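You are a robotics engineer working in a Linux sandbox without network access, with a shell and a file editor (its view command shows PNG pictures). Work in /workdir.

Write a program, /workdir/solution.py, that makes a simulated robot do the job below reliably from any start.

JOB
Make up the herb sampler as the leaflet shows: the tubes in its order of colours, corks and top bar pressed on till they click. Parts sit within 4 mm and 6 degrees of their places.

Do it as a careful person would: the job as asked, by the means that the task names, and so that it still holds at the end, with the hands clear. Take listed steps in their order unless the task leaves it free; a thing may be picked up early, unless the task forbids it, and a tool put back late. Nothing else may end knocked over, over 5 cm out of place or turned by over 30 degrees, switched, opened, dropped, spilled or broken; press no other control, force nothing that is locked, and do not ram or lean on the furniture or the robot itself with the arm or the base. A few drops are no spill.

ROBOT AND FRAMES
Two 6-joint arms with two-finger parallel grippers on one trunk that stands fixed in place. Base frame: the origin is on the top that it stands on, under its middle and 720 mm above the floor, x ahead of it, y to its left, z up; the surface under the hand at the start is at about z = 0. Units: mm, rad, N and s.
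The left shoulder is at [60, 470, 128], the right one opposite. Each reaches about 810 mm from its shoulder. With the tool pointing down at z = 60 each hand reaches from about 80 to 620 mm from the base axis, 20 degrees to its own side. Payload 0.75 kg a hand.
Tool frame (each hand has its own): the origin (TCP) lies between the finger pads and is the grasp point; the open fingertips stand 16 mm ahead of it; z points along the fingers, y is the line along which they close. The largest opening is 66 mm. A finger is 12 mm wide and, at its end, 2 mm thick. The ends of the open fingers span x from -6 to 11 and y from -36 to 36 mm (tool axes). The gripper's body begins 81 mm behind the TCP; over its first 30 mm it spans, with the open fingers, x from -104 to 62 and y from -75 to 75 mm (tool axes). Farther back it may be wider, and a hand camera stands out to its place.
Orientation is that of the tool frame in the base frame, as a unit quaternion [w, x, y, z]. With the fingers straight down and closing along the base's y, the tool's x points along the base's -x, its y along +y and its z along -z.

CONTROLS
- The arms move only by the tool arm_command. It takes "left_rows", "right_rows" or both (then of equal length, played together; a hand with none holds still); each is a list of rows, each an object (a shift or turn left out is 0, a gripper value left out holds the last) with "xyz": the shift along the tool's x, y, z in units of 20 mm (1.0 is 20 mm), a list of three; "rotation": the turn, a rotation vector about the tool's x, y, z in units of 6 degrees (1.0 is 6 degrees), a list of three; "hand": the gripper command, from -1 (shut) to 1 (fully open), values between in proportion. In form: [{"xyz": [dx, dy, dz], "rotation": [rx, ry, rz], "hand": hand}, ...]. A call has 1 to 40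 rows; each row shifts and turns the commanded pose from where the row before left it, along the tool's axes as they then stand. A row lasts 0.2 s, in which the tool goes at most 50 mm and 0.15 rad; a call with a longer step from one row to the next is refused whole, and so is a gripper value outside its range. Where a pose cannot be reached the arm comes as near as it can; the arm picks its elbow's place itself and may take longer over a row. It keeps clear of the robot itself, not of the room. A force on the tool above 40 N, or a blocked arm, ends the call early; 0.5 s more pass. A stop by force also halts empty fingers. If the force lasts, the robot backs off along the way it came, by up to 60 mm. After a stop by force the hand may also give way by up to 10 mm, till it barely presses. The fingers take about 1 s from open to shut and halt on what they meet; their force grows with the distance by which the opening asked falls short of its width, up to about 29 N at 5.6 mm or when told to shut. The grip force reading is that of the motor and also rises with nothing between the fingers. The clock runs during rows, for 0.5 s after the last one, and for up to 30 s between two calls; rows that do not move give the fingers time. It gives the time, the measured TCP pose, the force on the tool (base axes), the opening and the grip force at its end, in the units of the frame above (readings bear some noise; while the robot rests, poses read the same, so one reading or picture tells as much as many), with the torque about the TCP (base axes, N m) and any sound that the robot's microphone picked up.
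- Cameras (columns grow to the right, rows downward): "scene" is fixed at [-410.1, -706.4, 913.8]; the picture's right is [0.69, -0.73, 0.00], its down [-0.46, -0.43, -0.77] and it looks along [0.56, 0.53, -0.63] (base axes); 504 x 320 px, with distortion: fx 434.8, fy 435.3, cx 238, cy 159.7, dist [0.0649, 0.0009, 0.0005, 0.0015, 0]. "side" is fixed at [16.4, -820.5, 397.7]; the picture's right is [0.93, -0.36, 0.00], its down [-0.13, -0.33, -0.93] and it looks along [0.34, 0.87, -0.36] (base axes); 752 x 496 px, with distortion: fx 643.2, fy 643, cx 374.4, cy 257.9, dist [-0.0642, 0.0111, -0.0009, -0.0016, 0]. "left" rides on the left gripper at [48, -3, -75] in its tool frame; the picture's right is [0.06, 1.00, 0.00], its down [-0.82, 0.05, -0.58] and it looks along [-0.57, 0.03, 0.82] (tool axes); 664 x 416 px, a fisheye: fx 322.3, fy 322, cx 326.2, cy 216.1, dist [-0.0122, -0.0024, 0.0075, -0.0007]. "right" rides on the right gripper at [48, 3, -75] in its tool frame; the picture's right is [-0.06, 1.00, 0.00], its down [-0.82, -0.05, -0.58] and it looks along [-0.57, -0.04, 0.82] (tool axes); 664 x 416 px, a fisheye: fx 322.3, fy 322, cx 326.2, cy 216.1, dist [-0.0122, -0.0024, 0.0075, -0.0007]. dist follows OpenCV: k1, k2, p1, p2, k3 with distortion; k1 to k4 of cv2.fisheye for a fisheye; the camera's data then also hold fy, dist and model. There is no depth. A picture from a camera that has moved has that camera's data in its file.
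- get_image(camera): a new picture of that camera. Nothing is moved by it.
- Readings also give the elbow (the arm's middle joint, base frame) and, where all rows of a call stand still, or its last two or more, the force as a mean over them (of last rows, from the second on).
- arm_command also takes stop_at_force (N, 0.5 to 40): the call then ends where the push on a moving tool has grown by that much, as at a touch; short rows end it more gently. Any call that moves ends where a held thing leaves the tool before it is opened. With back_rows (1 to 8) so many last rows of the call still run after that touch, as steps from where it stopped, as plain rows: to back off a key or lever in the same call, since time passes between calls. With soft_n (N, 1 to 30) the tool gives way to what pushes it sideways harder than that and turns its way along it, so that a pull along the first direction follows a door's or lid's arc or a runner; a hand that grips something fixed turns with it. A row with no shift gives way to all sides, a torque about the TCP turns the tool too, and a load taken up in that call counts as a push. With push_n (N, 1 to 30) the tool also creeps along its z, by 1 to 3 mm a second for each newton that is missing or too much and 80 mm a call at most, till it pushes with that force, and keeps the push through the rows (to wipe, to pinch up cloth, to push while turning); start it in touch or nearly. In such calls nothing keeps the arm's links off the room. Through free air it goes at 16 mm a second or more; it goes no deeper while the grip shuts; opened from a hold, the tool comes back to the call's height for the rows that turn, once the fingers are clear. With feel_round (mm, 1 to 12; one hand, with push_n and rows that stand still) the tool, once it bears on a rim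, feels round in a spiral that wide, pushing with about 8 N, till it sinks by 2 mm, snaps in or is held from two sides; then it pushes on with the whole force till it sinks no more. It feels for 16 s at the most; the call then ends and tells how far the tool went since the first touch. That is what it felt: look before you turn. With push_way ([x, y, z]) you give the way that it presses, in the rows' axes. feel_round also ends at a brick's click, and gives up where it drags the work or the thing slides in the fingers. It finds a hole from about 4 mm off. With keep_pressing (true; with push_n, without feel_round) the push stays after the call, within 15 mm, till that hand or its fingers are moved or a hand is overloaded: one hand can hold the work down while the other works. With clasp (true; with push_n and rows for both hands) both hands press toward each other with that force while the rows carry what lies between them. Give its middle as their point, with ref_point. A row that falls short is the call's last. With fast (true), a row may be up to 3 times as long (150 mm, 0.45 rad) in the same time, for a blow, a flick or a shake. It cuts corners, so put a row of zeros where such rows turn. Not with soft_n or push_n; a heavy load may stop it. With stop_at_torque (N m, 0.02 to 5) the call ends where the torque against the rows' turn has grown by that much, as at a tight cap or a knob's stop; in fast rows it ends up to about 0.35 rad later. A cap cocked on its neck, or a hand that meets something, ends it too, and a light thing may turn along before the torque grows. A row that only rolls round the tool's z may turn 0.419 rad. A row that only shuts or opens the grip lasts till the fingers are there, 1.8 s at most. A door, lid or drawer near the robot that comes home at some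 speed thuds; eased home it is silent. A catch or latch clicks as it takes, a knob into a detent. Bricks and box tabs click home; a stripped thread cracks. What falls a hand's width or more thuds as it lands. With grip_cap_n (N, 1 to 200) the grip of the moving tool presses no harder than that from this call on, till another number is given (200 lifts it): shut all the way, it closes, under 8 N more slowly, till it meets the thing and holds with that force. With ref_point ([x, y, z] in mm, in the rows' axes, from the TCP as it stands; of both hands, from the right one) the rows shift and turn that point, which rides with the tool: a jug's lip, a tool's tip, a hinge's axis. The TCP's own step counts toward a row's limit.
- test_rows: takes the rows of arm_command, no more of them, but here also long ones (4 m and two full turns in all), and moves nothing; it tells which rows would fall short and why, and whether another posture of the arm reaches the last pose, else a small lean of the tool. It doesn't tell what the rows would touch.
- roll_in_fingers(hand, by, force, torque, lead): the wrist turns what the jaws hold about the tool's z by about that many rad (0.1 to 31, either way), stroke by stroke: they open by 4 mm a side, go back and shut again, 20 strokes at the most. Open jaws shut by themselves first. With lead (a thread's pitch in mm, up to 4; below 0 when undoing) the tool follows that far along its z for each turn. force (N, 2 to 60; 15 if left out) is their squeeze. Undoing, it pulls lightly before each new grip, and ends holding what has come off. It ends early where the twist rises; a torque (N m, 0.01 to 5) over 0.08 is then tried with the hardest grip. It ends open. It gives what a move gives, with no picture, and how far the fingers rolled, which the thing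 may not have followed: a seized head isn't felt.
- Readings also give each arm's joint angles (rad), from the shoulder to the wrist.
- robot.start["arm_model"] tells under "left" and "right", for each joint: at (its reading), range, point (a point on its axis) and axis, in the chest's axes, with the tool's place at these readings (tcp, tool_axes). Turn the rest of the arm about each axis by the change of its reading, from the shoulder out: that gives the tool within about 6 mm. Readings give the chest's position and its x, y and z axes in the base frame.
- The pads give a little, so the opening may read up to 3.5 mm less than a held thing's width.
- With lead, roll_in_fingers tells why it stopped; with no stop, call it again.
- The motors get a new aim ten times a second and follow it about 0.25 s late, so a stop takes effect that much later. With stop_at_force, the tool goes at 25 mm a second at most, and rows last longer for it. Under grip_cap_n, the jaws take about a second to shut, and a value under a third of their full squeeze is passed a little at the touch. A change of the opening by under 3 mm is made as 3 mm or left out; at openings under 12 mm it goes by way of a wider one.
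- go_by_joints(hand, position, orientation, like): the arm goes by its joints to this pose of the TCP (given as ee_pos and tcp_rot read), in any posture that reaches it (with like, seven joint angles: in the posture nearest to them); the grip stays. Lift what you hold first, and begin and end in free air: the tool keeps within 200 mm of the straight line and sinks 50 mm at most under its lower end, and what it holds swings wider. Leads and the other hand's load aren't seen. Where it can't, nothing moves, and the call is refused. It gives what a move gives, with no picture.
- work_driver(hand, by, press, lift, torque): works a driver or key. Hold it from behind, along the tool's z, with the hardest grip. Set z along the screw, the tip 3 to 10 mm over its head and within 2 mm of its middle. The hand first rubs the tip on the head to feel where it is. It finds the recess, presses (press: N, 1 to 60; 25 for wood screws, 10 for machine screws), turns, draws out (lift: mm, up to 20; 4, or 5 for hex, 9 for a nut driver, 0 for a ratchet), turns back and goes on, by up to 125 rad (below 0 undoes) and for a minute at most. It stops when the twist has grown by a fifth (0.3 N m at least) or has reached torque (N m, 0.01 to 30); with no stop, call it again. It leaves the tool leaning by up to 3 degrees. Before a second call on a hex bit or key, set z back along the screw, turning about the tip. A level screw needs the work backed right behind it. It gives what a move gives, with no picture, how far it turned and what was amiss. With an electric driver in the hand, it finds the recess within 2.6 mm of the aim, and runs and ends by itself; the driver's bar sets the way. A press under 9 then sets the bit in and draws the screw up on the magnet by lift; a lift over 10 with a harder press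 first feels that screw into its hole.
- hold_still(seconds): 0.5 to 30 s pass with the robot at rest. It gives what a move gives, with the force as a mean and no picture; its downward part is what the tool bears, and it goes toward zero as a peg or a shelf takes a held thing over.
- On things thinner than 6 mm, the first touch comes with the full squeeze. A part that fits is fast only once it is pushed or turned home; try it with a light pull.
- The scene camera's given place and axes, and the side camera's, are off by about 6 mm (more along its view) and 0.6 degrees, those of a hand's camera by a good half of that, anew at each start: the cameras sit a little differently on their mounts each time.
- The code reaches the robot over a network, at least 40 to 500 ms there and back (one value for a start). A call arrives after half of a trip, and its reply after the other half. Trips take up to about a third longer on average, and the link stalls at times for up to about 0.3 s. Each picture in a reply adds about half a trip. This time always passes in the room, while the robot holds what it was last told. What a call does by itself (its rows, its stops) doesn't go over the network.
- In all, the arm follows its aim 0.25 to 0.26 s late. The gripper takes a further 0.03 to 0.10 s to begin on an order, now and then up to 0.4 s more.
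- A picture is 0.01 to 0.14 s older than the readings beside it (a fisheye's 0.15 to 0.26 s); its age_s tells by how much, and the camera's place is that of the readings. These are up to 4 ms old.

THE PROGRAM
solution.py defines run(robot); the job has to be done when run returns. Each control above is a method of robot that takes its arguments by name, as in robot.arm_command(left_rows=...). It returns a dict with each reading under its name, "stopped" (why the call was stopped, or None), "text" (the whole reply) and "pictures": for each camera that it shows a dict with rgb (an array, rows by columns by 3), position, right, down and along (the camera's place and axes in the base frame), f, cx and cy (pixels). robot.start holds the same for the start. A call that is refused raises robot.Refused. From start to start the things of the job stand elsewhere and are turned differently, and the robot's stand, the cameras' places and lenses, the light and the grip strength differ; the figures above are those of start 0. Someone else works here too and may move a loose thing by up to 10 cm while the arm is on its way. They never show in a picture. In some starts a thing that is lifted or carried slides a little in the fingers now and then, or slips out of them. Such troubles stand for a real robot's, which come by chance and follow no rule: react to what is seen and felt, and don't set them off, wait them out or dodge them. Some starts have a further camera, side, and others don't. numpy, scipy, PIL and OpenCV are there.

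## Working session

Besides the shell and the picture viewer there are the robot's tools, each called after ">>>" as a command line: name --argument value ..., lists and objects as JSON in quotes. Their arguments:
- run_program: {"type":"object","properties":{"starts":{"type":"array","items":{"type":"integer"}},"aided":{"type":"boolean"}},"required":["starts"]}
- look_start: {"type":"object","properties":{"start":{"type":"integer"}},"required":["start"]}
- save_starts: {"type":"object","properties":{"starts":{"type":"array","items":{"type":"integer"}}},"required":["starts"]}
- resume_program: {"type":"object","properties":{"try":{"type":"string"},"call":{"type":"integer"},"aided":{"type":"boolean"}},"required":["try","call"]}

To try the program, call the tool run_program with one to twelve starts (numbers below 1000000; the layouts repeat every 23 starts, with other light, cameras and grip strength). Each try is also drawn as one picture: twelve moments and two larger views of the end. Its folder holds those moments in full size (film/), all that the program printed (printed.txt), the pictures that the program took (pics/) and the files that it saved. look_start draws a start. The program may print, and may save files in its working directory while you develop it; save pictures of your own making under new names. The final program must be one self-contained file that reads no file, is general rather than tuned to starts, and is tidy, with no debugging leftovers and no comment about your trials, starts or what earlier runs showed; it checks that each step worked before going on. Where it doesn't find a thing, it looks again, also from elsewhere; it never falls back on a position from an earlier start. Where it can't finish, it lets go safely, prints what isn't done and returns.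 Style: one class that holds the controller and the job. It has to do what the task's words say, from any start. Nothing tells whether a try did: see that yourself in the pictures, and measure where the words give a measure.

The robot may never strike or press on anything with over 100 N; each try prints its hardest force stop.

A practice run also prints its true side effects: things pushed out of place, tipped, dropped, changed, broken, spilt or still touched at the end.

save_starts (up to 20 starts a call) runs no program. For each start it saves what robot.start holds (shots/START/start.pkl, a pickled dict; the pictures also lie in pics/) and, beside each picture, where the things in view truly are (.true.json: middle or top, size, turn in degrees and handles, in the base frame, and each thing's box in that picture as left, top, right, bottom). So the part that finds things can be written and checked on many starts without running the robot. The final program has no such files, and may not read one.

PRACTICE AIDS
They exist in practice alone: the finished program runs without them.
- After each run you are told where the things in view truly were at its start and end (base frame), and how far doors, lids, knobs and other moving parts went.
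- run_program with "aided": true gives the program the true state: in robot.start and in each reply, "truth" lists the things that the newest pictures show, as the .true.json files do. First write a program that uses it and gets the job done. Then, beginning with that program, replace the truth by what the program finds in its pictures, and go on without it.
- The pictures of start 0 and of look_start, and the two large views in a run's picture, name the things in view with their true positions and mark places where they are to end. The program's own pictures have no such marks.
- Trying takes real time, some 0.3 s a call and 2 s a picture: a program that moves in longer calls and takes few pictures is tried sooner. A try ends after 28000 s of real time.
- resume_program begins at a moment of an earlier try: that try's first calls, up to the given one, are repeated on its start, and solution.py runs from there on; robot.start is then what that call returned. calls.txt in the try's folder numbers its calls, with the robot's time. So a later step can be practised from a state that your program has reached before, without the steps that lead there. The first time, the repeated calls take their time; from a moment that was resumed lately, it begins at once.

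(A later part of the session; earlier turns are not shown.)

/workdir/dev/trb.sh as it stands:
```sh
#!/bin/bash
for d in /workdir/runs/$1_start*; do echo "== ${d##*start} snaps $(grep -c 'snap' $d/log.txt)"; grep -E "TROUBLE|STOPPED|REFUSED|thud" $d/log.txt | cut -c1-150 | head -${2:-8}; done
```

>>> run_program --starts '[180,181,182,183,184,185,186,187,188,189,190,191]'

```text
start 180: the program ran to its end; ended at 902 s after 513 calls; force stops 0; side effects: none; picture: runs/037_start180/film.png
truly, at the start (base frame, mm): teak tube stand middle [327.0, 44.0, 73.0], turned -94.0 degrees; moringa tube middle [368.0, 373.0, 61.0], turned -90.0 degrees; roselle tube middle [308.0, 373.0, 61.0], turned -90.0 degrees; lemongrass tube middle [368.0, 257.0, 61.0], turned -90.0 degrees; blue pea tube middle [308.0, 315.0, 61.0], turned -90.0 degrees; turmeric tube middle [308.0, 257.0, 61.0], turned -90.0 degrees; basil tube middle [368.0, 315.0, 61.0], turned -90.0 degrees; cork middle [287.0, -147.0, 12.0], turned 85.0 degrees; cork middle [303.0, -265.0, 18.0], turned 99.0 degrees; cork middle [269.0, -345.0, 13.0], turned -70.0 degrees; cork middle [366.0, -195.0, 18.0], turned -34.0 degrees; cork middle [362.0, -255.0, 18.0], turned 99.0 degrees; cork middle [424.0, -341.0, 13.0], turned 54.0 degrees; top bar middle [443.0, 130.0, 8.0], turned -87.0 degrees; filling block middle [338.0, 315.0, 13.0], turned -90.0 degrees; small parts board middle [332.0, -260.0, 3.0], turned -81.0 degrees
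truly, at the end (base frame, mm): teak tube stand middle [327.0, 44.0, 73.0], turned -94.0 degrees; moringa tube middle [334.0, 149.0, 65.0], turned -153.0 degrees; roselle tube middle [331.0, 107.0, 65.0], turned -133.0 degrees; lemongrass tube middle [328.0, 65.0, 65.0], turned -119.0 degrees; blue pea tube middle [326.0, 23.0, 65.0], turned -135.0 degrees; turmeric tube middle [323.0, -18.0, 65.0], turned -98.0 degrees; basil tube middle [319.0, -61.0, 65.0], turned -128.0 degrees; cork middle [326.0, 23.0, 121.0], turned 25.0 degrees; cork middle [328.0, 65.0, 121.0], turned 129.0 degrees; cork middle [334.0, 149.0, 121.0], turned 23.0 degrees; cork middle [323.0, -18.0, 121.0], turned -21.0 degrees; cork middle [319.0, -61.0, 121.0], turned 120.0 degrees; cork middle [331.0, 107.0, 121.0], turned 162.0 degrees; top bar middle [327.0, 44.0, 142.0], turned -94.0 degrees; filling block middle [337.0, 315.0, 13.0], turned -90.0 degrees; tea towel middle [347.0, -479.0, 15.0], its own corners [[223.0, -441.0, 1.0], [210.0, -563.0, 1.0], [485.0, -576.0, 1.0], [500.0, -434.0, 1.0]], 44% lying open

start 181: the program ran to its end; ended at 1084 s after 558 calls; force stops 0; side effects: none; picture: runs/037_start181/film.png
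truly, at the start (base frame, mm): teak tube stand middle [354.0, 17.0, 73.0], turned -92.0 degrees; moringa tube middle [379.0, 409.0, 61.0], turned -80.0 degrees; roselle tube middle [320.0, 399.0, 61.0], turned -80.0 degrees; lemongrass tube middle [399.0, 295.0, 61.0], turned -80.0 degrees; blue pea tube middle [330.0, 342.0, 61.0], turned -80.0 degrees; turmeric tube middle [340.0, 285.0, 61.0], turned -80.0 degrees; basil tube middle [389.0, 352.0, 61.0], turned -80.0 degrees; cork middle [287.0, -191.0, 18.0], turned 41.0 degrees; cork middle [404.0, -313.0, 12.0], turned 161.0 degrees; cork middle [301.0, -346.0, 13.0], turned -2.0 degrees; cork middle [337.0, -195.0, 18.0], turned -78.0 degrees; cork middle [420.0, -198.0, 13.0], turned 82.0 degrees; cork middle [353.0, -294.0, 18.0], turned 4.0 degrees; top bar middle [435.0, 29.0, 8.0], turned -89.0 degrees; small parts board middle [338.0, -250.0, 3.0], turned -90.0 degrees; filling block middle [359.0, 347.0, 13.0], turned -80.0 degrees
truly, at the end (base frame, mm): teak tube stand middle [354.0, 17.0, 73.0], turned -92.0 degrees; moringa tube middle [359.0, 122.0, 65.0], turned -147.0 degrees; roselle tube middle [356.0, 80.0, 65.0], turned -127.0 degrees; lemongrass tube middle [355.0, 38.0, 65.0], turned -116.0 degrees; blue pea tube middle [353.0, -4.0, 65.0], turned -132.0 degrees; turmeric tube middle [351.0, -47.0, 65.0], turned -93.0 degrees; basil tube middle [350.0, -89.0, 65.0], turned -137.0 degrees; cork middle [353.0, -4.0, 121.0], turned 62.0 degrees; cork middle [355.0, 38.0, 121.0], turned -166.0 degrees; cork middle [359.0, 122.0, 121.0], turned -10.0 degrees; cork middle [351.0, -47.0, 121.0], turned -52.0 degrees; cork middle [356.0, 80.0, 121.0], turned -103.0 degrees; cork middle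 [350.0, -89.0, 121.0], turned 31.0 degrees; top bar middle [354.0, 17.0, 142.0], turned -92.0 degrees; filling block middle [359.0, 347.0, 13.0], turned -80.0 degrees; tea towel middle [347.0, -479.0, 15.0], its own corners [[223.0, -441.0, 1.0], [210.0, -563.0, 1.0], [485.0, -576.0, 1.0], [500.0, -434.0, 1.0]], 44% lying open

start 182: the program ran to its end; ended at 983 s after 491 calls; force stops 0; side effects: none; picture: runs/037_start182/film.png
truly, at the start (base frame, mm): teak tube stand middle [334.0, 23.0, 73.0], turned -88.0 degrees; moringa tube middle [405.0, 388.0, 61.0], turned -101.0 degrees; roselle tube middle [346.0, 399.0, 61.0], turned -101.0 degrees; lemongrass tube middle [383.0, 274.0, 61.0], turned -101.0 degrees; blue pea tube middle [335.0, 342.0, 61.0], turned -101.0 degrees; turmeric tube middle [324.0, 285.0, 61.0], turned -101.0 degrees; basil tube middle [394.0, 331.0, 61.0], turned -101.0 degrees; cork middle [280.0, -201.0, 18.0], turned 46.0 degrees; cork middle [404.0, -254.0, 12.0], turned 11.0 degrees; cork middle [305.0, -322.0, 18.0], turned 97.0 degrees; cork middle [361.0, -206.0, 18.0], turned 97.0 degrees; cork middle [361.0, -299.0, 18.0], turned 31.0 degrees; cork middle [375.0, -355.0, 13.0], turned 29.0 degrees; top bar middle [438.0, 32.0, 8.0], turned -88.0 degrees; small parts board middle [338.0, -265.0, 3.0], turned -83.0 degrees; sampler leaflet middle [583.0, 83.0, 133.0], turned -92.0 degrees
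truly, at the end (base frame, mm): teak tube stand middle [334.0, 23.0, 73.0], turned -88.0 degrees; moringa tube middle [329.0, 128.0, 65.0], turned -160.0 degrees; roselle tube middle [331.0, 87.0, 65.0], turned -146.0 degrees; lemongrass tube middle [333.0, 44.0, 65.0], turned -128.0 degrees; blue pea tube middle [335.0, 2.0, 65.0], turned -149.0 degrees; turmeric tube middle [336.0, -40.0, 65.0], turned -143.0 degrees; basil tube middle [337.0, -81.0, 65.0], turned -136.0 degrees; cork middle [335.0, 2.0, 121.0], turned 56.0 degrees; cork middle [337.0, -81.0, 121.0], turned 40.0 degrees; cork middle [331.0, 87.0, 121.0], turned 112.0 degrees; cork middle [336.0, -40.0, 121.0], turned 118.0 degrees; cork middle [333.0, 44.0, 121.0], turned 79.0 degrees; cork middle [329.0, 128.0, 121.0], turned -117.0 degrees; top bar middle [334.0, 23.0, 142.0], turned -88.0 degrees; filling block middle [364.0, 337.0, 13.0], turned -101.0 degrees; tea towel middle [347.0, -479.0, 15.0], its own corners [[223.0, -441.0, 1.0], [210.0, -563.0, 1.0], [485.0, -576.0, 1.0], [499.0, -434.0, 1.0]], 44% lying open

start 183: the program ran to its end; ended at 1171 s after 546 calls; force stops 0; side effects: none; picture: runs/037_start183/film.png
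truly, at the start (base frame, mm): teak tube stand middle [335.0, -33.0, 73.0], turned -93.0 degrees; moringa tube middle [386.0, 327.0, 61.0], turned -105.0 degrees; roselle tube middle [328.0, 343.0, 61.0], turned -105.0 degrees; lemongrass tube middle [356.0, 215.0, 61.0], turned -105.0 degrees; blue pea tube middle [313.0, 287.0, 61.0], turned -105.0 degrees; turmeric tube middle [298.0, 231.0, 61.0], turned -105.0 degrees; basil tube middle [371.0, 271.0, 61.0], turned -105.0 degrees; cork middle [264.0, -238.0, 13.0], turned 90.0 degrees; cork middle [308.0, -300.0, 18.0], turned 90.0 degrees; cork middle [308.0, -356.0, 18.0], turned 90.0 degrees; cork middle [410.0, -218.0, 13.0], turned -63.0 degrees; cork middle [368.0, -300.0, 18.0], turned 90.0 degrees; cork middle [403.0, -384.0, 12.0], turned -89.0 degrees; top bar middle [422.0, -5.0, 8.0], turned -88.0 degrees; filling block middle [342.0, 279.0, 13.0], turned -105.0 degrees; small parts board middle [338.0, -300.0, 3.0], turned -90.0 degrees
truly, at the end (base frame, mm): teak tube stand middle [335.0, -33.0, 73.0], turned -93.0 degrees; moringa tube middle [341.0, 73.0, 65.0], turned -159.0 degrees; roselle tube middle [338.0, 30.0, 65.0], turned -143.0 degrees; lemongrass tube middle [336.0, -12.0, 65.0], turned -143.0 degrees; blue pea tube middle [334.0, -53.0, 65.0], turned -148.0 degrees; turmeric tube middle [332.0, -96.0, 65.0], turned -154.0 degrees; basil tube middle [328.0, -138.0, 65.0], turned -151.0 degrees; cork middle [338.0, 30.0, 121.0], turned -162.0 degrees; cork middle [341.0, 73.0, 121.0], turned 127.0 degrees; cork middle [332.0, -96.0, 121.0], turned 119.0 degrees; cork middle [336.0, -12.0, 121.0], turned -31.0 degrees; cork middle [334.0, -53.0, 121.0], turned 133.0 degrees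; cork middle [328.0, -138.0, 121.0], turned -108.0 degrees; top bar middle [335.0, -33.0, 142.0], turned -93.0 degrees; small parts board middle [337.0, -300.0, 3.0], turned -90.0 degrees; filling block middle [341.0, 280.0, 13.0], turned -105.0 degrees

start 184: the program ran to its end; ended at 807 s after 469 calls; force stops 0; side effects: none; picture: runs/037_start184/film.png
truly, at the start (base frame, mm): teak tube stand middle [313.0, -10.0, 73.0], turned 88.0 degrees; moringa tube middle [370.0, 336.0, 61.0], turned -84.0 degrees; roselle tube middle [310.0, 330.0, 61.0], turned -84.0 degrees; lemongrass tube middle [381.0, 220.0, 61.0], turned -84.0 degrees; blue pea tube middle [316.0, 272.0, 61.0], turned -84.0 degrees; turmeric tube middle [322.0, 214.0, 61.0], turned -84.0 degrees; basil tube middle [376.0, 278.0, 61.0], turned -84.0 degrees; cork middle [290.0, -252.0, 18.0], turned 151.0 degrees; cork middle [286.0, -308.0, 18.0], turned -117.0 degrees; cork middle [337.0, -383.0, 18.0], turned 120.0 degrees; cork middle [413.0, -268.0, 13.0], turned -95.0 degrees; cork middle [367.0, -323.0, 18.0], turned 90.0 degrees; cork middle [388.0, -386.0, 18.0], turned -179.0 degrees; top bar middle [446.0, -20.0, 8.0], turned 96.0 degrees; small parts board middle [337.0, -323.0, 3.0], turned -90.0 degrees; filling block middle [346.0, 275.0, 13.0], turned -84.0 degrees
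truly, at the end (base frame, mm): teak tube stand middle [313.0, -10.0, 73.0], turned 88.0 degrees; moringa tube middle [310.0, -116.0, 65.0], turned -138.0 degrees; roselle tube middle [311.0, -73.0, 65.0], turned -116.0 degrees; lemongrass tube middle [313.0, -31.0, 65.0], turned -108.0 degrees; blue pea tube middle [314.0, 10.0, 65.0], turned -108.0 degrees; turmeric tube middle [315.0, 53.0, 65.0], turned -102.0 degrees; basil tube middle [316.0, 95.0, 65.0], turned -130.0 degrees; cork middle [313.0, -31.0, 121.0], turned 165.0 degrees; cork middle [311.0, -73.0, 121.0], turned -96.0 degrees; cork middle [314.0, 10.0, 121.0], turned -169.0 degrees; cork middle [316.0, 95.0, 121.0], turned 11.0 degrees; cork middle [310.0, -116.0, 121.0], turned 123.0 degrees; cork middle [315.0, 53.0, 121.0], turned -76.0 degrees; top bar middle [313.0, -10.0, 142.0], turned 88.0 degrees; small parts board middle [337.0, -323.0, 3.0], turned -90.0 degrees; filling block middle [346.0, 275.0, 13.0], turned -84.0 degrees

start 185: the program ran to its end; ended at 901 s after 540 calls; force stops 0; side effects: none; picture: runs/037_start185/film.png
truly, at the start (base frame, mm): teak tube stand middle [326.0, 93.0, 73.0], turned -90.0 degrees; moringa tube middle [399.0, 431.0, 61.0], turned -86.0 degrees; roselle tube middle [339.0, 427.0, 61.0], turned -86.0 degrees; lemongrass tube middle [407.0, 315.0, 61.0], turned -86.0 degrees; blue pea tube middle [343.0, 369.0, 61.0], turned -86.0 degrees; turmeric tube middle [347.0, 311.0, 61.0], turned -86.0 degrees; basil tube middle [403.0, 373.0, 61.0], turned -86.0 degrees; cork middle [326.0, -107.0, 13.0], turned 147.0 degrees; cork middle [308.0, -200.0, 18.0], turned 90.0 degrees; cork middle [317.0, -273.0, 18.0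], turned -172.0 degrees; cork middle [360.0, -145.0, 18.0], turned 16.0 degrees; cork middle [368.0, -200.0, 18.0], turned 90.0 degrees; cork middle [368.0, -256.0, 18.0], turned 90.0 degrees; top bar middle [416.0, -37.0, 8.0], turned 92.0 degrees; filling block middle [373.0, 371.0, 13.0], turned -86.0 degrees; small parts board middle [338.0, -200.0, 3.0], turned -90.0 degrees
truly, at the end (base frame, mm): teak tube stand middle [326.0, 93.0, 73.0], turned -90.0 degrees; moringa tube middle [326.0, 198.0, 65.0], turned -154.0 degrees; roselle tube middle [326.0, 156.0, 65.0], turned -137.0 degrees; lemongrass tube middle [326.0, 113.0, 65.0], turned -123.0 degrees; blue pea tube middle [327.0, 72.0, 65.0], turned -142.0 degrees; turmeric tube middle [327.0, 30.0, 65.0], turned -117.0 degrees; basil tube middle [327.0, -12.0, 65.0], turned -131.0 degrees; cork middle [326.0, 198.0, 121.0], turned 157.0 degrees; cork middle [327.0, -12.0, 121.0], turned 103.0 degrees; cork middle [326.0, 156.0, 121.0], turned -152.0 degrees; cork middle [327.0, 72.0, 121.0], turned -16.0 degrees; cork middle [327.0, 30.0, 121.0], turned 109.0 degrees; cork middle [326.0, 113.0, 121.0], turned 143.0 degrees; top bar middle [326.0, 93.0, 142.0], turned 90.0 degrees; tea towel middle [347.0, -429.0, 15.0], its own corners [[223.0, -391.0, 1.0], [210.0, -513.0, 1.0], [485.0, -526.0, 1.0], [500.0, -384.0, 1.0]], 44% lying open; filling block middle [373.0, 371.0, 13.0], turned -86.0 degrees

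start 186: the program ran to its end; ended at 884 s after 542 calls; force stops 0; side effects: none; picture: runs/037_start186/film.png
truly, at the start (base frame, mm): teak tube stand middle [345.0, 75.0, 73.0], turned -94.0 degrees; moringa tube middle [403.0, 427.0, 61.0], turned -107.0 degrees; roselle tube middle [346.0, 445.0, 61.0], turned -107.0 degrees; lemongrass tube middle [368.0, 316.0, 61.0], turned -107.0 degrees; blue pea tube middle [329.0, 389.0, 61.0], turned -107.0 degrees; turmeric tube middle [311.0, 334.0, 61.0], turned -107.0 degrees; basil tube middle [386.0, 371.0, 61.0], turned -107.0 degrees; cork middle [300.0, -150.0, 18.0], turned -147.0 degrees; cork middle [380.0, -259.0, 18.0], turned -51.0 degrees; cork middle [277.0, -280.0, 12.0], turned -164.0 degrees; cork middle [375.0, -144.0, 18.0], turned 90.0 degrees; cork middle [375.0, -200.0, 18.0], turned 90.0 degrees; cork middle [330.0, -308.0, 13.0], turned 6.0 degrees; top bar middle [447.0, 64.0, 8.0], turned -86.0 degrees; small parts board middle [345.0, -200.0, 3.0], turned -90.0 degrees; filling block middle [357.0, 380.0, 13.0], turned -107.0 degrees
truly, at the end (base frame, mm): teak tube stand middle [345.0, 75.0, 73.0], turned -94.0 degrees; moringa tube middle [352.0, 180.0, 65.0], turned 180.0 degrees; roselle tube middle [350.0, 138.0, 65.0], turned -167.0 degrees; lemongrass tube middle [346.0, 96.0, 65.0], turned -130.0 degrees; blue pea tube middle [343.0, 54.0, 65.0], turned -171.0 degrees; turmeric tube middle [340.0, 13.0, 65.0], turned -143.0 degrees; basil tube middle [337.0, -29.0, 65.0], turned -156.0 degrees; cork middle [340.0, 13.0, 121.0], turned -130.0 degrees; cork middle [346.0, 96.0, 121.0], turned 15.0 degrees; cork middle [350.0, 138.0, 121.0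], turned -108.0 degrees; cork middle [343.0, 54.0, 121.0], turned 99.0 degrees; cork middle [337.0, -29.0, 121.0], turned 105.0 degrees; cork middle [352.0, 180.0, 121.0], turned -12.0 degrees; top bar middle [345.0, 75.0, 142.0], turned -94.0 degrees; filling block middle [356.0, 381.0, 13.0], turned -108.0 degrees; tea towel middle [347.0, -429.0, 15.0], its own corners [[223.0, -391.0, 1.0], [210.0, -513.0, 1.0], [485.0, -526.0, 1.0], [500.0, -384.0, 1.0]], 44% lying open

start 187: the program ran to its end; ended at 936 s after 532 calls; force stops 0; side effects: none; picture: runs/037_start187/film.png
truly, at the start (base frame, mm): teak tube stand middle [334.0, 14.0, 73.0], turned -87.0 degrees; moringa tube middle [350.0, 378.0, 61.0], turned -90.0 degrees; roselle tube middle [290.0, 377.0, 61.0], turned -90.0 degrees; lemongrass tube middle [350.0, 262.0, 61.0], turned -90.0 degrees; blue pea tube middle [290.0, 319.0, 61.0], turned -90.0 degrees; turmeric tube middle [290.0, 261.0, 61.0], turned -90.0 degrees; basil tube middle [350.0, 320.0, 61.0], turned -90.0 degrees; cork middle [294.0, -189.0, 18.0], turned 22.0 degrees; cork middle [340.0, -263.0, 18.0], turned -68.0 degrees; cork middle [314.0, -329.0, 18.0], turned -135.0 degrees; cork middle [365.0, -197.0, 18.0], turned 89.0 degrees; cork middle [408.0, -281.0, 12.0], turned 60.0 degrees; cork middle [378.0, -354.0, 13.0], turned -22.0 degrees; top bar middle [441.0, 43.0, 8.0], turned -89.0 degrees; small parts board middle [333.0, -252.0, 3.0], turned -91.0 degrees; filling block middle [320.0, 319.0, 13.0], turned -90.0 degrees
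truly, at the end (base frame, mm): teak tube stand middle [334.0, 15.0, 73.0], turned -87.0 degrees; moringa tube middle [329.0, 119.0, 65.0], turned -144.0 degrees; roselle tube middle [330.0, 77.0, 65.0], turned -125.0 degrees; lemongrass tube middle [333.0, 36.0, 65.0], turned -111.0 degrees; blue pea tube middle [335.0, -6.0, 65.0], turned -128.0 degrees; turmeric tube middle [337.0, -49.0, 65.0], turned -89.0 degrees; basil tube middle [339.0, -90.0, 65.0], turned -119.0 degrees; cork middle [335.0, -6.0, 121.0], turned -10.0 degrees; cork middle [339.0, -90.0, 121.0], turned -41.0 degrees; cork middle [330.0, 77.0, 121.0], turned -130.0 degrees; cork middle [337.0, -49.0, 121.0], turned 94.0 degrees; cork middle [333.0, 36.0, 121.0], turned 95.0 degrees; top bar middle [334.0, 15.0, 142.0], turned -87.0 degrees; filling block middle [319.0, 320.0, 13.0], turned -90.0 degrees; tea towel middle [347.0, -479.0, 15.0], its own corners [[223.0, -441.0, 1.0], [210.0, -563.0, 1.0], [485.0, -576.0, 1.0], [500.0, -434.0, 1.0]], 44% lying open; small parts board middle [333.0, -252.0, 3.0], turned -91.0 degrees

start 188: the program ran to its end; ended at 943 s after 500 calls; force stops 0; side effects: none; picture: runs/037_start188/film.png
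truly, at the start (base frame, mm): teak tube stand middle [273.0, 47.0, 73.0], turned 57.0 degrees; moringa tube middle [405.0, 373.0, 61.0], turned -110.0 degrees; roselle tube middle [348.0, 394.0, 61.0], turned -110.0 degrees; lemongrass tube middle [365.0, 264.0, 61.0], turned -110.0 degrees; blue pea tube middle [329.0, 339.0, 61.0], turned -110.0 degrees; turmeric tube middle [309.0, 285.0, 61.0], turned -110.0 degrees; basil tube middle [385.0, 319.0, 61.0], turned -110.0 degrees; cork middle [335.0, -158.0, 18.0], turned 69.0 degrees; cork middle [320.0, -227.0, 18.0], turned 173.0 degrees; cork middle [291.0, -264.0, 18.0], turned 76.0 degrees; cork middle [387.0, -157.0, 18.0], turned 65.0 degrees; cork middle [417.0, -215.0, 13.0], turned 75.0 degrees; cork middle [349.0, -279.0, 18.0], turned 76.0 degrees; top bar middle [472.0, -7.0, 8.0], turned -90.0 degrees; filling block middle [357.0, 329.0, 13.0], turned -110.0 degrees; small parts board middle [334.0, -217.0, 3.0], turned -104.0 degrees
truly, at the end (base frame, mm): teak tube stand middle [273.0, 47.0, 73.0], turned 57.0 degrees; moringa tube middle [216.0, -41.0, 65.0], turned 172.0 degrees; roselle tube middle [239.0, -6.0, 65.0], turned 172.0 degrees; lemongrass tube middle [261.0, 30.0, 65.0], turned -170.0 degrees; blue pea tube middle [285.0, 64.0, 65.0], turned -177.0 degrees; turmeric tube middle [308.0, 100.0, 65.0], turned -167.0 degrees; basil tube middle [330.0, 136.0, 65.0], turned 167.0 degrees; cork middle [239.0, -6.0, 121.0], turned 92.0 degrees; cork middle [216.0, -41.0, 121.0], turned -159.0 degrees; cork middle [285.0, 64.0, 121.0], turned 105.0 degrees; cork middle [261.0, 30.0, 121.0], turned 92.0 degrees; cork middle [330.0, 136.0, 121.0], turned 70.0 degrees; cork middle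 [308.0, 100.0, 121.0], turned 54.0 degrees; top bar middle [273.0, 47.0, 142.0], turned -123.0 degrees; filling block middle [356.0, 329.0, 13.0], turned -110.0 degrees; tea towel middle [347.0, -479.0, 15.0], its own corners [[223.0, -441.0, 1.0], [210.0, -563.0, 1.0], [485.0, -576.0, 1.0], [499.0, -434.0, 1.0]], 44% lying open

start 189: the program ran to its end; ended at 1159 s after 585 calls; force stops 0; side effects: none; picture: runs/037_start189/film.png
truly, at the start (base frame, mm): teak tube stand middle [329.0, 44.0, 73.0], turned -102.0 degrees; moringa tube middle [365.0, 409.0, 61.0], turned -71.0 degrees; roselle tube middle [308.0, 390.0, 61.0], turned -71.0 degrees; lemongrass tube middle [402.0, 299.0, 61.0], turned -71.0 degrees; blue pea tube middle [327.0, 335.0, 61.0], turned -71.0 degrees; turmeric tube middle [345.0, 280.0, 61.0], turned -71.0 degrees; basil tube middle [384.0, 354.0, 61.0], turned -71.0 degrees; cork middle [326.0, -238.0, 18.0], turned -174.0 degrees; cork middle [426.0, -195.0, 14.0], turned 94.0 degrees; cork middle [372.0, -259.0, 18.0], turned 165.0 degrees; cork middle [367.0, -145.0, 13.0], turned 175.0 degrees; cork middle [293.0, -142.0, 13.0], turned 5.0 degrees; cork middle [379.0, -349.0, 13.0], turned -6.0 degrees; top bar middle [447.0, 20.0, 8.0], turned -86.0 degrees; small parts board middle [347.0, -248.0, 3.0], turned -93.0 degrees; filling block middle [355.0, 344.0, 13.0], turned -71.0 degrees
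truly, at the end (base frame, mm): teak tube stand middle [329.0, 44.0, 73.0], turned -102.0 degrees; moringa tube middle [351.0, 147.0, 65.0], turned -147.0 degrees; roselle tube middle [342.0, 106.0, 65.0], turned -126.0 degrees; lemongrass tube middle [333.0, 65.0, 65.0], turned -102.0 degrees; blue pea tube middle [324.0, 24.0, 65.0], turned -132.0 degrees; turmeric tube middle [316.0, -17.0, 65.0], turned -110.0 degrees; basil tube middle [307.0, -59.0, 65.0], turned -124.0 degrees; cork middle [324.0, 24.0, 121.0], turned -137.0 degrees; cork middle [342.0, 106.0, 121.0], turned 165.0 degrees; cork middle [316.0, -17.0, 121.0], turned -165.0 degrees; cork middle [333.0, 65.0, 121.0], turned -160.0 degrees; cork middle [351.0, 147.0, 121.0], turned -20.0 degrees; top bar middle [329.0, 44.0, 142.0], turned -102.0 degrees; filling block middle [355.0, 344.0, 13.0], turned -72.0 degrees; tea towel middle [347.0, -479.0, 15.0], its own corners [[223.0, -441.0, 1.0], [210.0, -563.0, 1.0], [485.0, -576.0, 1.0], [500.0, -434.0, 1.0]], 44% lying open; small parts board middle [347.0, -248.0, 3.0], turned -93.0 degrees

start 190: the program ran to its end; ended at 2165 s after 1278 calls; force stops 0; side effects: none; picture: runs/037_start190/film.png
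truly, at the start (base frame, mm): teak tube stand middle [296.0, 50.0, 73.0], turned -121.0 degrees; moringa tube middle [360.0, 378.0, 61.0], turned -76.0 degrees; roselle tube middle [302.0, 364.0, 61.0], turned -76.0 degrees; lemongrass tube middle [388.0, 266.0, 61.0], turned -76.0 degrees; blue pea tube middle [316.0, 308.0, 61.0], turned -76.0 degrees; turmeric tube middle [330.0, 251.0, 61.0], turned -76.0 degrees; basil tube middle [374.0, 322.0, 61.0], turned -76.0 degrees; cork middle [313.0, -151.0, 13.0], turned -126.0 degrees; cork middle [311.0, -252.0, 18.0], turned 74.0 degrees; cork middle [386.0, -336.0, 12.0], turned 39.0 degrees; cork middle [404.0, -170.0, 12.0], turned 163.0 degrees; cork middle [421.0, -264.0, 13.0], turned -172.0 degrees; cork middle [341.0, -357.0, 13.0], turned 133.0 degrees; top bar middle [456.0, 30.0, 8.0], turned -90.0 degrees; filling block middle [345.0, 315.0, 13.0], turned -76.0 degrees; small parts board middle [340.0, -261.0, 3.0], turned -106.0 degrees
truly, at the end (base frame, mm): teak tube stand middle [296.0, 50.0, 73.0], turned -121.0 degrees; moringa tube middle [350.0, 140.0, 65.0], turned -165.0 degrees; roselle tube middle [329.0, 104.0, 65.0], turned -144.0 degrees; lemongrass tube middle [307.0, 68.0, 65.0], turned -104.0 degrees; blue pea tube middle [285.0, 32.0, 65.0], turned -149.0 degrees; turmeric tube middle [264.0, -4.0, 65.0], turned -127.0 degrees; basil tube middle [243.0, -40.0, 65.0], turned -127.0 degrees; cork middle [307.0, 68.0, 121.0], turned -156.0 degrees; cork middle [264.0, -4.0, 121.0], turned 91.0 degrees; cork middle [243.0, -40.0, 121.0], turned 92.0 degrees; cork middle [285.0, 32.0, 121.0], turned 180.0 degrees; cork middle [329.0, 104.0, 121.0], turned -119.0 degrees; cork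 middle [350.0, 140.0, 121.0], turned -128.0 degrees; top bar middle [335.0, 117.0, 150.0], turned -120.0 degrees; filling block middle [345.0, 315.0, 13.0], turned -76.0 degrees; tea towel middle [347.0, -479.0, 15.0], its own corners [[223.0, -441.0, 1.0], [210.0, -563.0, 1.0], [485.0, -576.0, 1.0], [500.0, -434.0, 1.0]], 44% lying open
Stopped, because no top bar is to be had. Not done: top bar.

start 191: the program ran to its end; ended at 796 s after 486 calls; force stops 0; side effects: none; picture: runs/037_start191/film.png
truly, at the start (base frame, mm): teak tube stand middle [328.0, -20.0, 73.0], turned -90.0 degrees; moringa tube middle [378.0, 326.0, 61.0], turned -101.0 degrees; roselle tube middle [319.0, 337.0, 61.0], turned -101.0 degrees; lemongrass tube middle [355.0, 212.0, 61.0], turned -101.0 degrees; blue pea tube middle [308.0, 281.0, 61.0], turned -101.0 degrees; turmeric tube middle [296.0, 224.0, 61.0], turned -101.0 degrees; basil tube middle [366.0, 269.0, 61.0], turned -101.0 degrees; cork middle [315.0, -205.0, 13.0], turned -57.0 degrees; cork middle [308.0, -300.0, 18.0], turned 90.0 degrees; cork middle [272.0, -380.0, 12.0], turned 28.0 degrees; cork middle [368.0, -244.0, 18.0], turned 90.0 degrees; cork middle [369.0, -291.0, 18.0], turned 14.0 degrees; cork middle [364.0, -346.0, 18.0], turned 14.0 degrees; top bar middle [443.0, -10.0, 8.0], turned -76.0 degrees; small parts board middle [338.0, -300.0, 3.0], turned -90.0 degrees; filling block middle [337.0, 275.0, 13.0], turned -101.0 degrees
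truly, at the end (base frame, mm): teak tube stand middle [328.0, -20.0, 73.0], turned -90.0 degrees; moringa tube middle [328.0, 85.0, 65.0], turned -151.0 degrees; roselle tube middle [328.0, 43.0, 65.0], turned -134.0 degrees; lemongrass tube middle [328.0, 1.0, 65.0], turned -120.0 degrees; blue pea tube middle [328.0, -41.0, 65.0], turned -138.0 degrees; turmeric tube middle [328.0, -84.0, 65.0], turned -84.0 degrees; basil tube middle [328.0, -125.0, 65.0], turned -142.0 degrees; cork middle [328.0, 85.0, 121.0], turned -100.0 degrees; cork middle [328.0, -125.0, 121.0], turned 115.0 degrees; cork middle [328.0, 43.0, 121.0], turned 140.0 degrees; cork middle [328.0, -41.0, 121.0], turned 100.0 degrees; cork middle [328.0, -84.0, 121.0], turned 44.0 degrees; cork middle [328.0, 1.0, 121.0], turned 51.0 degrees; top bar middle [328.0, -20.0, 142.0], turned -90.0 degrees; filling block middle [337.0, 275.0, 13.0], turned -101.0 degrees; small parts board middle [338.0, -300.0, 3.0], turned -90.0 degrees
```

```bash
cd /workdir/dev; cp -r src src_037; ./trb.sh 037 | cut -c1-260; grep -n "put top bar" ../runs/037_start190/log.txt | head -3
```

```text
== 180 snaps 7
== 181 snaps 7
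[444 834s] TROUBLE in take cork([300.4, -346.7, 13.2] t67) plan(R [92, 18, 0] c38) : the cork has moved
== 182 snaps 7
== 183 snaps 7
[219 449s] TROUBLE in take cork([303.1, -301.3, 14.3] t1) plan(R [35, 10, 0] c6) : the cork is not where it was
[451 947s] TROUBLE in take cork([215.0, -30.0, 11.4] t0) plan(L [-73, 10, 0] c5) : the cork is not where it was
== 184 snaps 7
== 185 snaps 7
== 186 snaps 7
== 187 snaps 7
== 188 snaps 7
== 189 snaps 7
== 190 snaps 6
[487 855s] TROUBLE in put top bar : top bar is not in its place
[502 877s] TROUBLE in put top bar : top bar is not in its place
[598 1042s] TROUBLE in put top bar : no top bar is to be had
[673 1159s] TROUBLE in put top bar : no top bar is to be had
[748 1280s] TROUBLE in put top bar : no top bar is to be had
[822 1402s] TROUBLE in put top bar : no top bar is to be had
[897 1524s] TROUBLE in put top bar : no top bar is to be had
[973 1651s] TROUBLE in put top bar : no top bar is to be had
== 191 snaps 7
394:[456 800s] > put top bar
416:[487 855s] TROUBLE in put top bar : top bar is not in its place
418:[489 858s] > put top bar
```

```bash
cd /workdir/dev; n=$(grep -n "put top bar" ../runs/037_start190/log.txt | head -1 | cut -d: -f1); tail -n +$n ../runs/037_start190/log.txt | cut -c1-200 | head -130
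```

```text
[456 800s] > put top bar
[459 805s]     track v459 [0.0, -0.2, -0.0][-0.0, -0.0, 0.0] fit(61 0.97)
[459 805s] > take top bar([451.5, 38.7, 8.2] t0) plan(L [271, 18, 0] c3)
[462 811s]     locate v462 top bar([451.6, 36.9, 8.3] t0) -> True
[464 816s]       ease [-0.3, -0.0, -3.9, 0.3] -> [-0.3, 0.2, -0.8, -0.8]
[465 817s]     opening 0 29.4 33.4
[467 823s]     carry L [[291.8, 56.9, 134.0] [291.8, 56.9, 134.0]] 30 0.50 -> 0
[467 823s] > insert L [0.0, 0.0, 134.0]
[469 824s]     load v469 L True [-0.2, -0.0, 0.4][0.4, -1.0, 1.4]
[471 828s]       ease [-0.4, -0.6, -2.5, -0.1] -> [-0.2, 0.1, -1.5, -0.2]
[472 830s]       ease [-0.2, 0.1, -10.5, -0.2] -> [0.0, 0.1, -0.4, 0.2]
[473 832s]       ease [0.0, 0.1, -6.0, 0.2] -> [0.2, -0.0, -1.4, 0.6]
[475 835s]     opening 42.30 42.1 0.1
[476 837s] > inspect top bar
[478 838s]     track v478 [-0.0, -0.0, -0.0][-0.0, 0.0, 0.0] fit(59 0.95)
[478 838s]     measure v478 top bar None
[481 845s]     track v481 [0.2, -0.2, 0.0][-0.0, -0.0, 0.0] fit(88 0.86)
[481 845s]     measure v481 top bar None
[484 850s]     track v484 [-0.0, 0.3, 0.0][0.0, -0.0, 0.0] fit(73 0.91)
[484 850s]     measure v484 top bar None
[487 855s]     track v487 [-0.1, 0.4, -0.1][0.0, 0.0, -0.0] fit(34 0.92)
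[487 855s]     measure v487 top bar None
[487 855s] TROUBLE in put top bar : top bar is not in its place
[487 855s] > recover 
[489 858s] > put top bar
[489 858s] > inspect top bar
[491 859s]     track v491 [-0.1, 0.3, -0.0][0.0, -0.0, -0.0] fit(47 0.64)
[491 859s]     measure v491 top bar [0.4, -0.1, 1.1][1.9, -0.9, -0.5]
[491 859s] > inspect top bar
[493 860s]     track v493 [0.0, 0.3, -0.0][0.0, 0.0, -0.0] fit(35 0.90)
[493 860s]     measure v493 top bar None
[496 866s]     track v496 [0.2, -0.3, 0.0][0.0, -0.0, 0.0] fit(87 0.88)
[496 866s]     measure v496 top bar None
[499 871s]     track v499 [-0.2, -0.2, -0.0][0.0, 0.0, 0.0] fit(84 0.81)
[499 871s]     measure v499 top bar None
[502 877s]     track v502 [-0.0, 0.2, -0.0][0.0, -0.0, -0.0] fit(37 1.00)
[502 877s]     measure v502 top bar None
[502 877s] TROUBLE in put top bar : top bar is not in its place
[502 877s] > recover 
[504 880s] > put top bar
[504 880s] > inspect top bar
[506 881s]     track v506 [-0.1, 0.1, 0.0][0.0, 0.0, -0.0] fit(46 0.62)
[506 881s]     measure v506 top bar None
[509 887s]     track v509 [0.3, -0.3, 0.0][0.0, -0.0, -0.0] fit(106 0.86)
[509 887s]     measure v509 top bar None
[512 892s]     track v512 [-0.1, -0.0, 0.0][-0.0, 0.0, -0.0] fit(100 0.65)
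[512 892s]     measure v512 top bar None
[515 898s]     track v515 None None
[515 898s]     measure v515 top bar None
[518 903s]     track v518 [0.1, -0.1, 0.0][0.0, -0.0, -0.0] fit(90 0.79)
[518 903s]     measure v518 top bar None
[521 908s]     find_bars v521 -> []
[524 913s]     find_bars v524 -> []
[527 918s]     find_bars v527 -> []
[531 926s]     find_bars v531 -> []
[534 932s]     find_bars v534 -> []
[538 942s]     find_bars v538 -> []
[541 947s]     find_bars v541 -> []
[545 954s]     find_bars v545 -> []
[549 962s]     find_bars v549 -> []
[552 967s]     find_bars v552 -> []
[556 976s]     find_bars v556 -> []
[559 982s]     find_bars v559 -> []
[563 990s]     find_bars v563 -> []
[566 995s]     find_bars v566 -> []
[569 999s]     find_bars v569 -> []
[572 1004s]     find_bars v572 -> []
[576 1010s]     find_bars v576 -> []
[579 1015s]     find_bars v579 -> []
[582 1019s]     find_bars v582 -> []
[586 1026s]     find_bars v586 -> []
[589 1030s]     find_bars v589 -> []
[592 1033s]     find_bars v592 -> []
[595 1038s]     find_bars v595 -> []
[598 1042s]     find_bars v598 -> []
[598 1042s] TROUBLE in put top bar : no top bar is to be had
[598 1042s] > recover 
[600 1044s] > put top bar
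[603 1047s]     find_bars v603 -> []
[606 1051s]     find_bars v606 -> []
[609 1056s]     find_bars v609 -> []
[612 1062s]     find_bars v612 -> []
[615 1067s]     find_bars v615 -> []
[618 1071s]     find_bars v618 -> []
[621 1076s]     find_bars v621 -> []
[624 1080s]     find_bars v624 -> []
[627 1085s]     find_bars v627 -> []
[630 1091s]     find_bars v630 -> []
[633 1095s]     find_bars v633 -> []
[636 1099s]     find_bars v636 -> []
[640 1105s]     find_bars v640 -> []
[643 1110s]     find_bars v643 -> []
[646 1115s]     find_bars v646 -> []
[649 1121s]     find_bars v649 -> []
[652 1126s]     find_bars v652 -> []
[655 1130s]     find_bars v655 -> []
[658 1135s]     find_bars v658 -> []
[661 1140s]     find_bars v661 -> []
[664 1144s]     find_bars v664 -> []
[667 1150s]     find_bars v667 -> []
[670 1154s]     find_bars v670 -> []
[673 1159s]     find_bars v673 -> []
[673 1159s] TROUBLE in put top bar : no top bar is to be had
[673 1159s] > recover 
[675 1162s] > put top bar
[679 1168s]     find_bars v679 -> []
[682 1172s]     find_bars v682 -> []
[685 1178s]     find_bars v685 -> []
[688 1183s]     find_bars v688 -> []
[691 1188s]     find_bars v691 -> []
[694 1192s]     find_bars v694 -> []
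[697 1197s]     find_bars v697 -> []
[700 1202s]     find_bars v700 -> []
[703 1208s]     find_bars v703 -> []
[706 1211s]     find_bars v706 -> []
[709 1216s]     find_bars v709 -> []
[712 1221s]     find_bars v712 -> []
[715 1225s]     find_bars v715 -> []
[718 1230s]     find_bars v718 -> []
[721 1236s]     find_bars v721 -> []
[724 1241s]     find_bars v724 -> []
[727 1245s]     find_bars v727 -> []
[730 1250s]     find_bars v730 -> []
[733 1255s]     find_bars v733 -> []
[736 1260s]     find_bars v736 -> []
[739 1266s]     find_bars v739 -> []
[742 1270s]     find_bars v742 -> []
[745 1275s]     find_bars v745 -> []
[748 1280s]     find_bars v748 -> []
[748 1280s] TROUBLE in put top bar : no top bar is to be had
```

```bash
cd /workdir/dev; grep -n "bar" ../runs/037_start190/log.txt | head -12 | cut -c1-200; cat show.py; rm -f /tmp/a.png; python3 show.py 3 0.8 037_start190:459,462,469,478,481,484; sed -n '/def locate/,/def check_load/p;/def check_load/,/^    def [a-z_]*(.*view, place/p' src/f_find.py src/e_see.py | head -120
```

```text
42:[47 78s]     find_bars v47 -> []
44:[50 83s]     find_bars v50 -> []
45:[53 87s]     find_bars v53 -> []
46:[56 92s]     find_bars v56 -> [top bar([451.5, 38.7, 8.2] t0)]
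394:[456 800s] > put top bar
396:[459 805s] > take top bar([451.5, 38.7, 8.2] t0) plan(L [271, 18, 0] c3)
397:[462 811s]     locate v462 top bar([451.6, 36.9, 8.3] t0) -> True
407:[476 837s] > inspect top bar
409:[478 838s]     measure v478 top bar None
411:[481 845s]     measure v481 top bar None
413:[484 850s]     measure v484 top bar None
415:[487 855s]     measure v487 top bar None
"""show.py run:num[:crop] ... -> /tmp/a.png with the believed stand, fingers and load drawn in"""
import sys
from off import *
ims=[];cache={}
cols=int(sys.argv[1]);scale=float(sys.argv[2])
for a in sys.argv[3:]:
    name,nums,*box=a.split(':');R=cache.setdefault(name,None) or Run(name);cache[name]=R
    for num in nums.split(','):
        k=max(k for k,e in enumerate(R.views) if e['number']<=int(num))
        v=R.view(k);H=R.H
        if k+1<len(R.views):
            e=R.views[k+1];H.state=e['state'].copy();H.place(v)
            for arm,l in zip((H.left,H.right),e['world']['loads']):
                if arm.load and l: arm.load.held=l['held']
        im=image(v,scale)
        outline(im,v,H.stand(),stand_outline,scale,(255,255,0),.8);outline(im,v,v.tool,lambda e:finger_outline(v.opening),scale,(0,255,0),.8)
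        for arm in (H.left,H.right):
            if arm.load: outline(im,v,H.pose(arm)@arm.load.held,arm.load.kind.outline,scale,(255,0,255),.8)
        for p in H.parts: outline(im,v,p.pose,p.kind.outline,scale,(0,0,255),.7)
        if box: l,t,r,b=(np.array(box[0].split(','),float)*scale).astype(int);im=im[t:b,l:r].copy()
        ims.append(label(im,'%s %d %s'%(name,v.number,v.arm.name)))
ims+=[0*ims[0]]*(-len(ims)%cols)
cv2.imwrite('/tmp/a.png',np.vstack([np.hstack(ims[i:i+cols]) for i in range(0,len(ims),cols)]))
    def locate(self, view, part):
        """Measures a part anew from close by; False if it is not there."""
        kind, middle = part.kind, middle_of(part.kind, part.pose)
        slide = 2.5 if lean_of(view.tool) > 0.5 else 5
        if self.long_way(part) is None:
            tip, yaw = 0.012, 0.001
        elif kind is BAR:
            tip, yaw = 0.012, 0.04
        else:
            tip, yaw = slide ** 2 / 600, slide / 35
        tip *= 2.5 if kind is TUBE and leaning(part.pose) else 1
        prior = play(part.pose, make_pose(middle), slide, slide, 0.8 * slide, tip, tip, yaw)
        found = self.search(view, kind.outline, part.pose, prior, 30, self.rods())
        if kind is CORK and found.share < 0.85 and slide > 3:
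            found = max(found, self.fit_cork(view, middle, slide), key=merit)
        if found.share < 0.7 or found.hits < 25:
            return False
        part.pose = found.pose
        return True

    def measure(self, view, place):
        """The pose of the part that the picture shows in a place of the stand, or None."""
        kind, seat, view.free = place.kind, self.stand() @ place.seat, view.clear
        for slide, tip, tries in ((1.5, 0.025, 15), (4, 0.25 if kind is CORK else 0.08, 40)):
            found = self.search(view, kind.outline, seat, spread(slide, slide, slide + 1.5, tip, tip, 0.01), tries)
            near = np.linalg.norm(middle_of(kind, found.pose) - middle_of(kind, seat)) < 15
            if near and found.share > (0.81 if kind is CORK else 0.73) and found.hits > 28:
                if kind is not TUBE or self.belongs(self.tube_colour(view, found.pose)) is place:
                    return found.pose
        return None

    def belongs(self, colour):
        """The place for a tube of this colour; None for a colour that is too faint."""
        places = [place for place in self.places if place.kind is TUBE and np.linalg.norm(colour) > 0.18]
        return min(places, key=lambda place: hue_gap(colour, place.colour), default=None)

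    def check_load(self, view, arm):
    def check_load(self, view, arm):
        """Measures how a part sits in the arm's fingers; False if it is not seen there.

        The other hand's camera is only trusted with what the holding hand's own sees badly. A tilted
        cork has much the outline of a straight one, so that is only considered after a setback.
        """
        part, tool, best = arm.load, self.pose(arm), None
        guess, pads = tool @ part.held, tool @ make_pose(PAD)
        side, yaw = (0.6, 0.015) if view.arm is arm else (0.15, 0.0005)
        changes, gain = [(1.5, 0.03, 6, 0.0), (6, 0.035, 24, 0.58)], 1.1 if part.kind is TUBE else 1.25
        changes += [(6, 0.15, 24, 0.75)] if part.kind is not CORK or self.setbacks else []
        changes += [(10, 0.35, 400, 0.75)] if part.kind is TUBE else []
        for slide, swing, tries, least in changes:
            prior = play(guess, pads, slide, side, 1.3 * slide, 0.015, swing, yaw)
            found = self.search(view, part.kind.outline, guess, prior, tries, enough=0.75)
            best = found if best is None or found.hits > gain * best.hits and found.share > least else best
            if best.share > 0.78:
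                break
        if best.share > 0.55:
            part.held = inverse(tool) @ best.pose
        return best.share > 0.55
    # ------------------------------------------------------------ seeing

    def mount(self, arm):
        step = self.state[arm.mounting].reshape(2, 3) @ arm.mount[:3, :3].T
        return nudge(arm.mount, step.ravel())

    def look(self, arm):
        """A picture from the arm's camera, taken at rest."""
        self.call(self.robot.hold_still, seconds=0.5)
        picture = self.robot.get_image(camera=arm.name)["pictures"][arm.name]
        if arm.mount is None:
            axes = Rotation.from_matrix(np.c_[picture["right"], picture["down"], picture["along"]])
            arm.mount = inverse(self.read_pose(arm)) @ make_pose(picture["position"], axes.as_matrix())
        return self.make_view(arm, picture)

    def make_view(self, arm, picture):
        lens = SimpleNamespace(centre=np.array([picture["cx"], picture["cy"]]),
                               focal=np.array([picture["f"], picture["fy"]]),
                               bend=np.r_[picture["dist"][3::-1], 1.0])
        rgb = np.asarray(picture["rgb"], np.float32)
        view = SimpleNamespace(arm=arm, lens=lens, q=self.joints(arm) - self.state[arm.offsets],
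                               opening=self.opening(arm), rgb=rgb)
        view.smooth = cv2.GaussianBlur(np.sqrt(rgb / 255), (0, 0), 0.7)
        view.grain = max(0.008, 3.0 * float(np.median(abs(np.diff(view.smooth, axis=1)))))
        self.place(view)
        self.mask_fingers(view)
        self.balance(view)
        return view

    def balance(self, view):
        """Adds hue, saturation and lightness, measured against the grey of the table."""
        arm, soft = view.arm, cv2.GaussianBlur(view.rgb, (0, 0), 1.0) + 6
        spots = np.log(soft[::3, ::3][view.clear[::3, ::3] > 0])
        spots = spots[spots.sum(1) > np.percentile(spots.sum(1), 30)]
        casts, grey = spots - spots.mean(1, keepdims=True), np.full(3, 5.0) if arm.grey is None else arm.grey
        for radius in (0.25, 0.16, 0.08, 0.05) if arm.grey is None else (0.07, 0.05):
            near = spots[np.linalg.norm(casts - (grey - grey.mean()), axis=1) < radius]
            grey = np.median(near, axis=0) if len(near) > 200 else grey
        arm.grey = grey if arm.grey is None else arm.grey
        red, green, blue = (soft / np.exp(grey)).astype(np.float32).transpose(2, 0, 1)
        view.light = np.maximum(np.maximum(red, green), blue)
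        view.colour = np.dstack([red - (green + blue) / 2, 0.866 * (green - blue)]) / view.light[..., None]
        view.hue = np.degrees(np.arctan2(view.colour[..., 1], view.colour[..., 0]))
        view.saturation, view.glare = np.linalg.norm(view.colour, axis=2), soft[..., 0] > 250

    def place(self, view):
        """Sets where the picture was taken from, by the present calibration."""
        view.tool, view.jacobian = forward(view.arm, view.q + self.state[view.arm.offsets])
        view.pose = view.tool @ self.mount(view.arm)

    def mask_fingers(self, view):
        height, width = view.rgb.shape[:2]
        rows, columns = np.mgrid[:height, :width]
        clear = np.hypot(columns - view.lens.centre[0], rows - view.lens.centre[1]) < 1.02 * view.lens.focal[0]
        clear = clear.astype(np.float32)
        for side in (1, -1):
            corners = (FINGER_BORDER + (0, view.opening / 2, 0)) * (1, side, 1)
            points = np.vstack([line(a, b, 8)[:, :3] for a, b in zip(corners, corners[1:])])
            pixels = pixels_of(view, apply(view.tool, points))
            pixels = np.vstack([pixels, (pixels[-1, 0], 2 * height), (pixels[0, 0], 2 * height)])
            cv2.fillPoly(clear, [pixels.round().astype(np.int32)], 0)
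        clear[[0, -1]] = clear[:, [0, -1]] = 0
```

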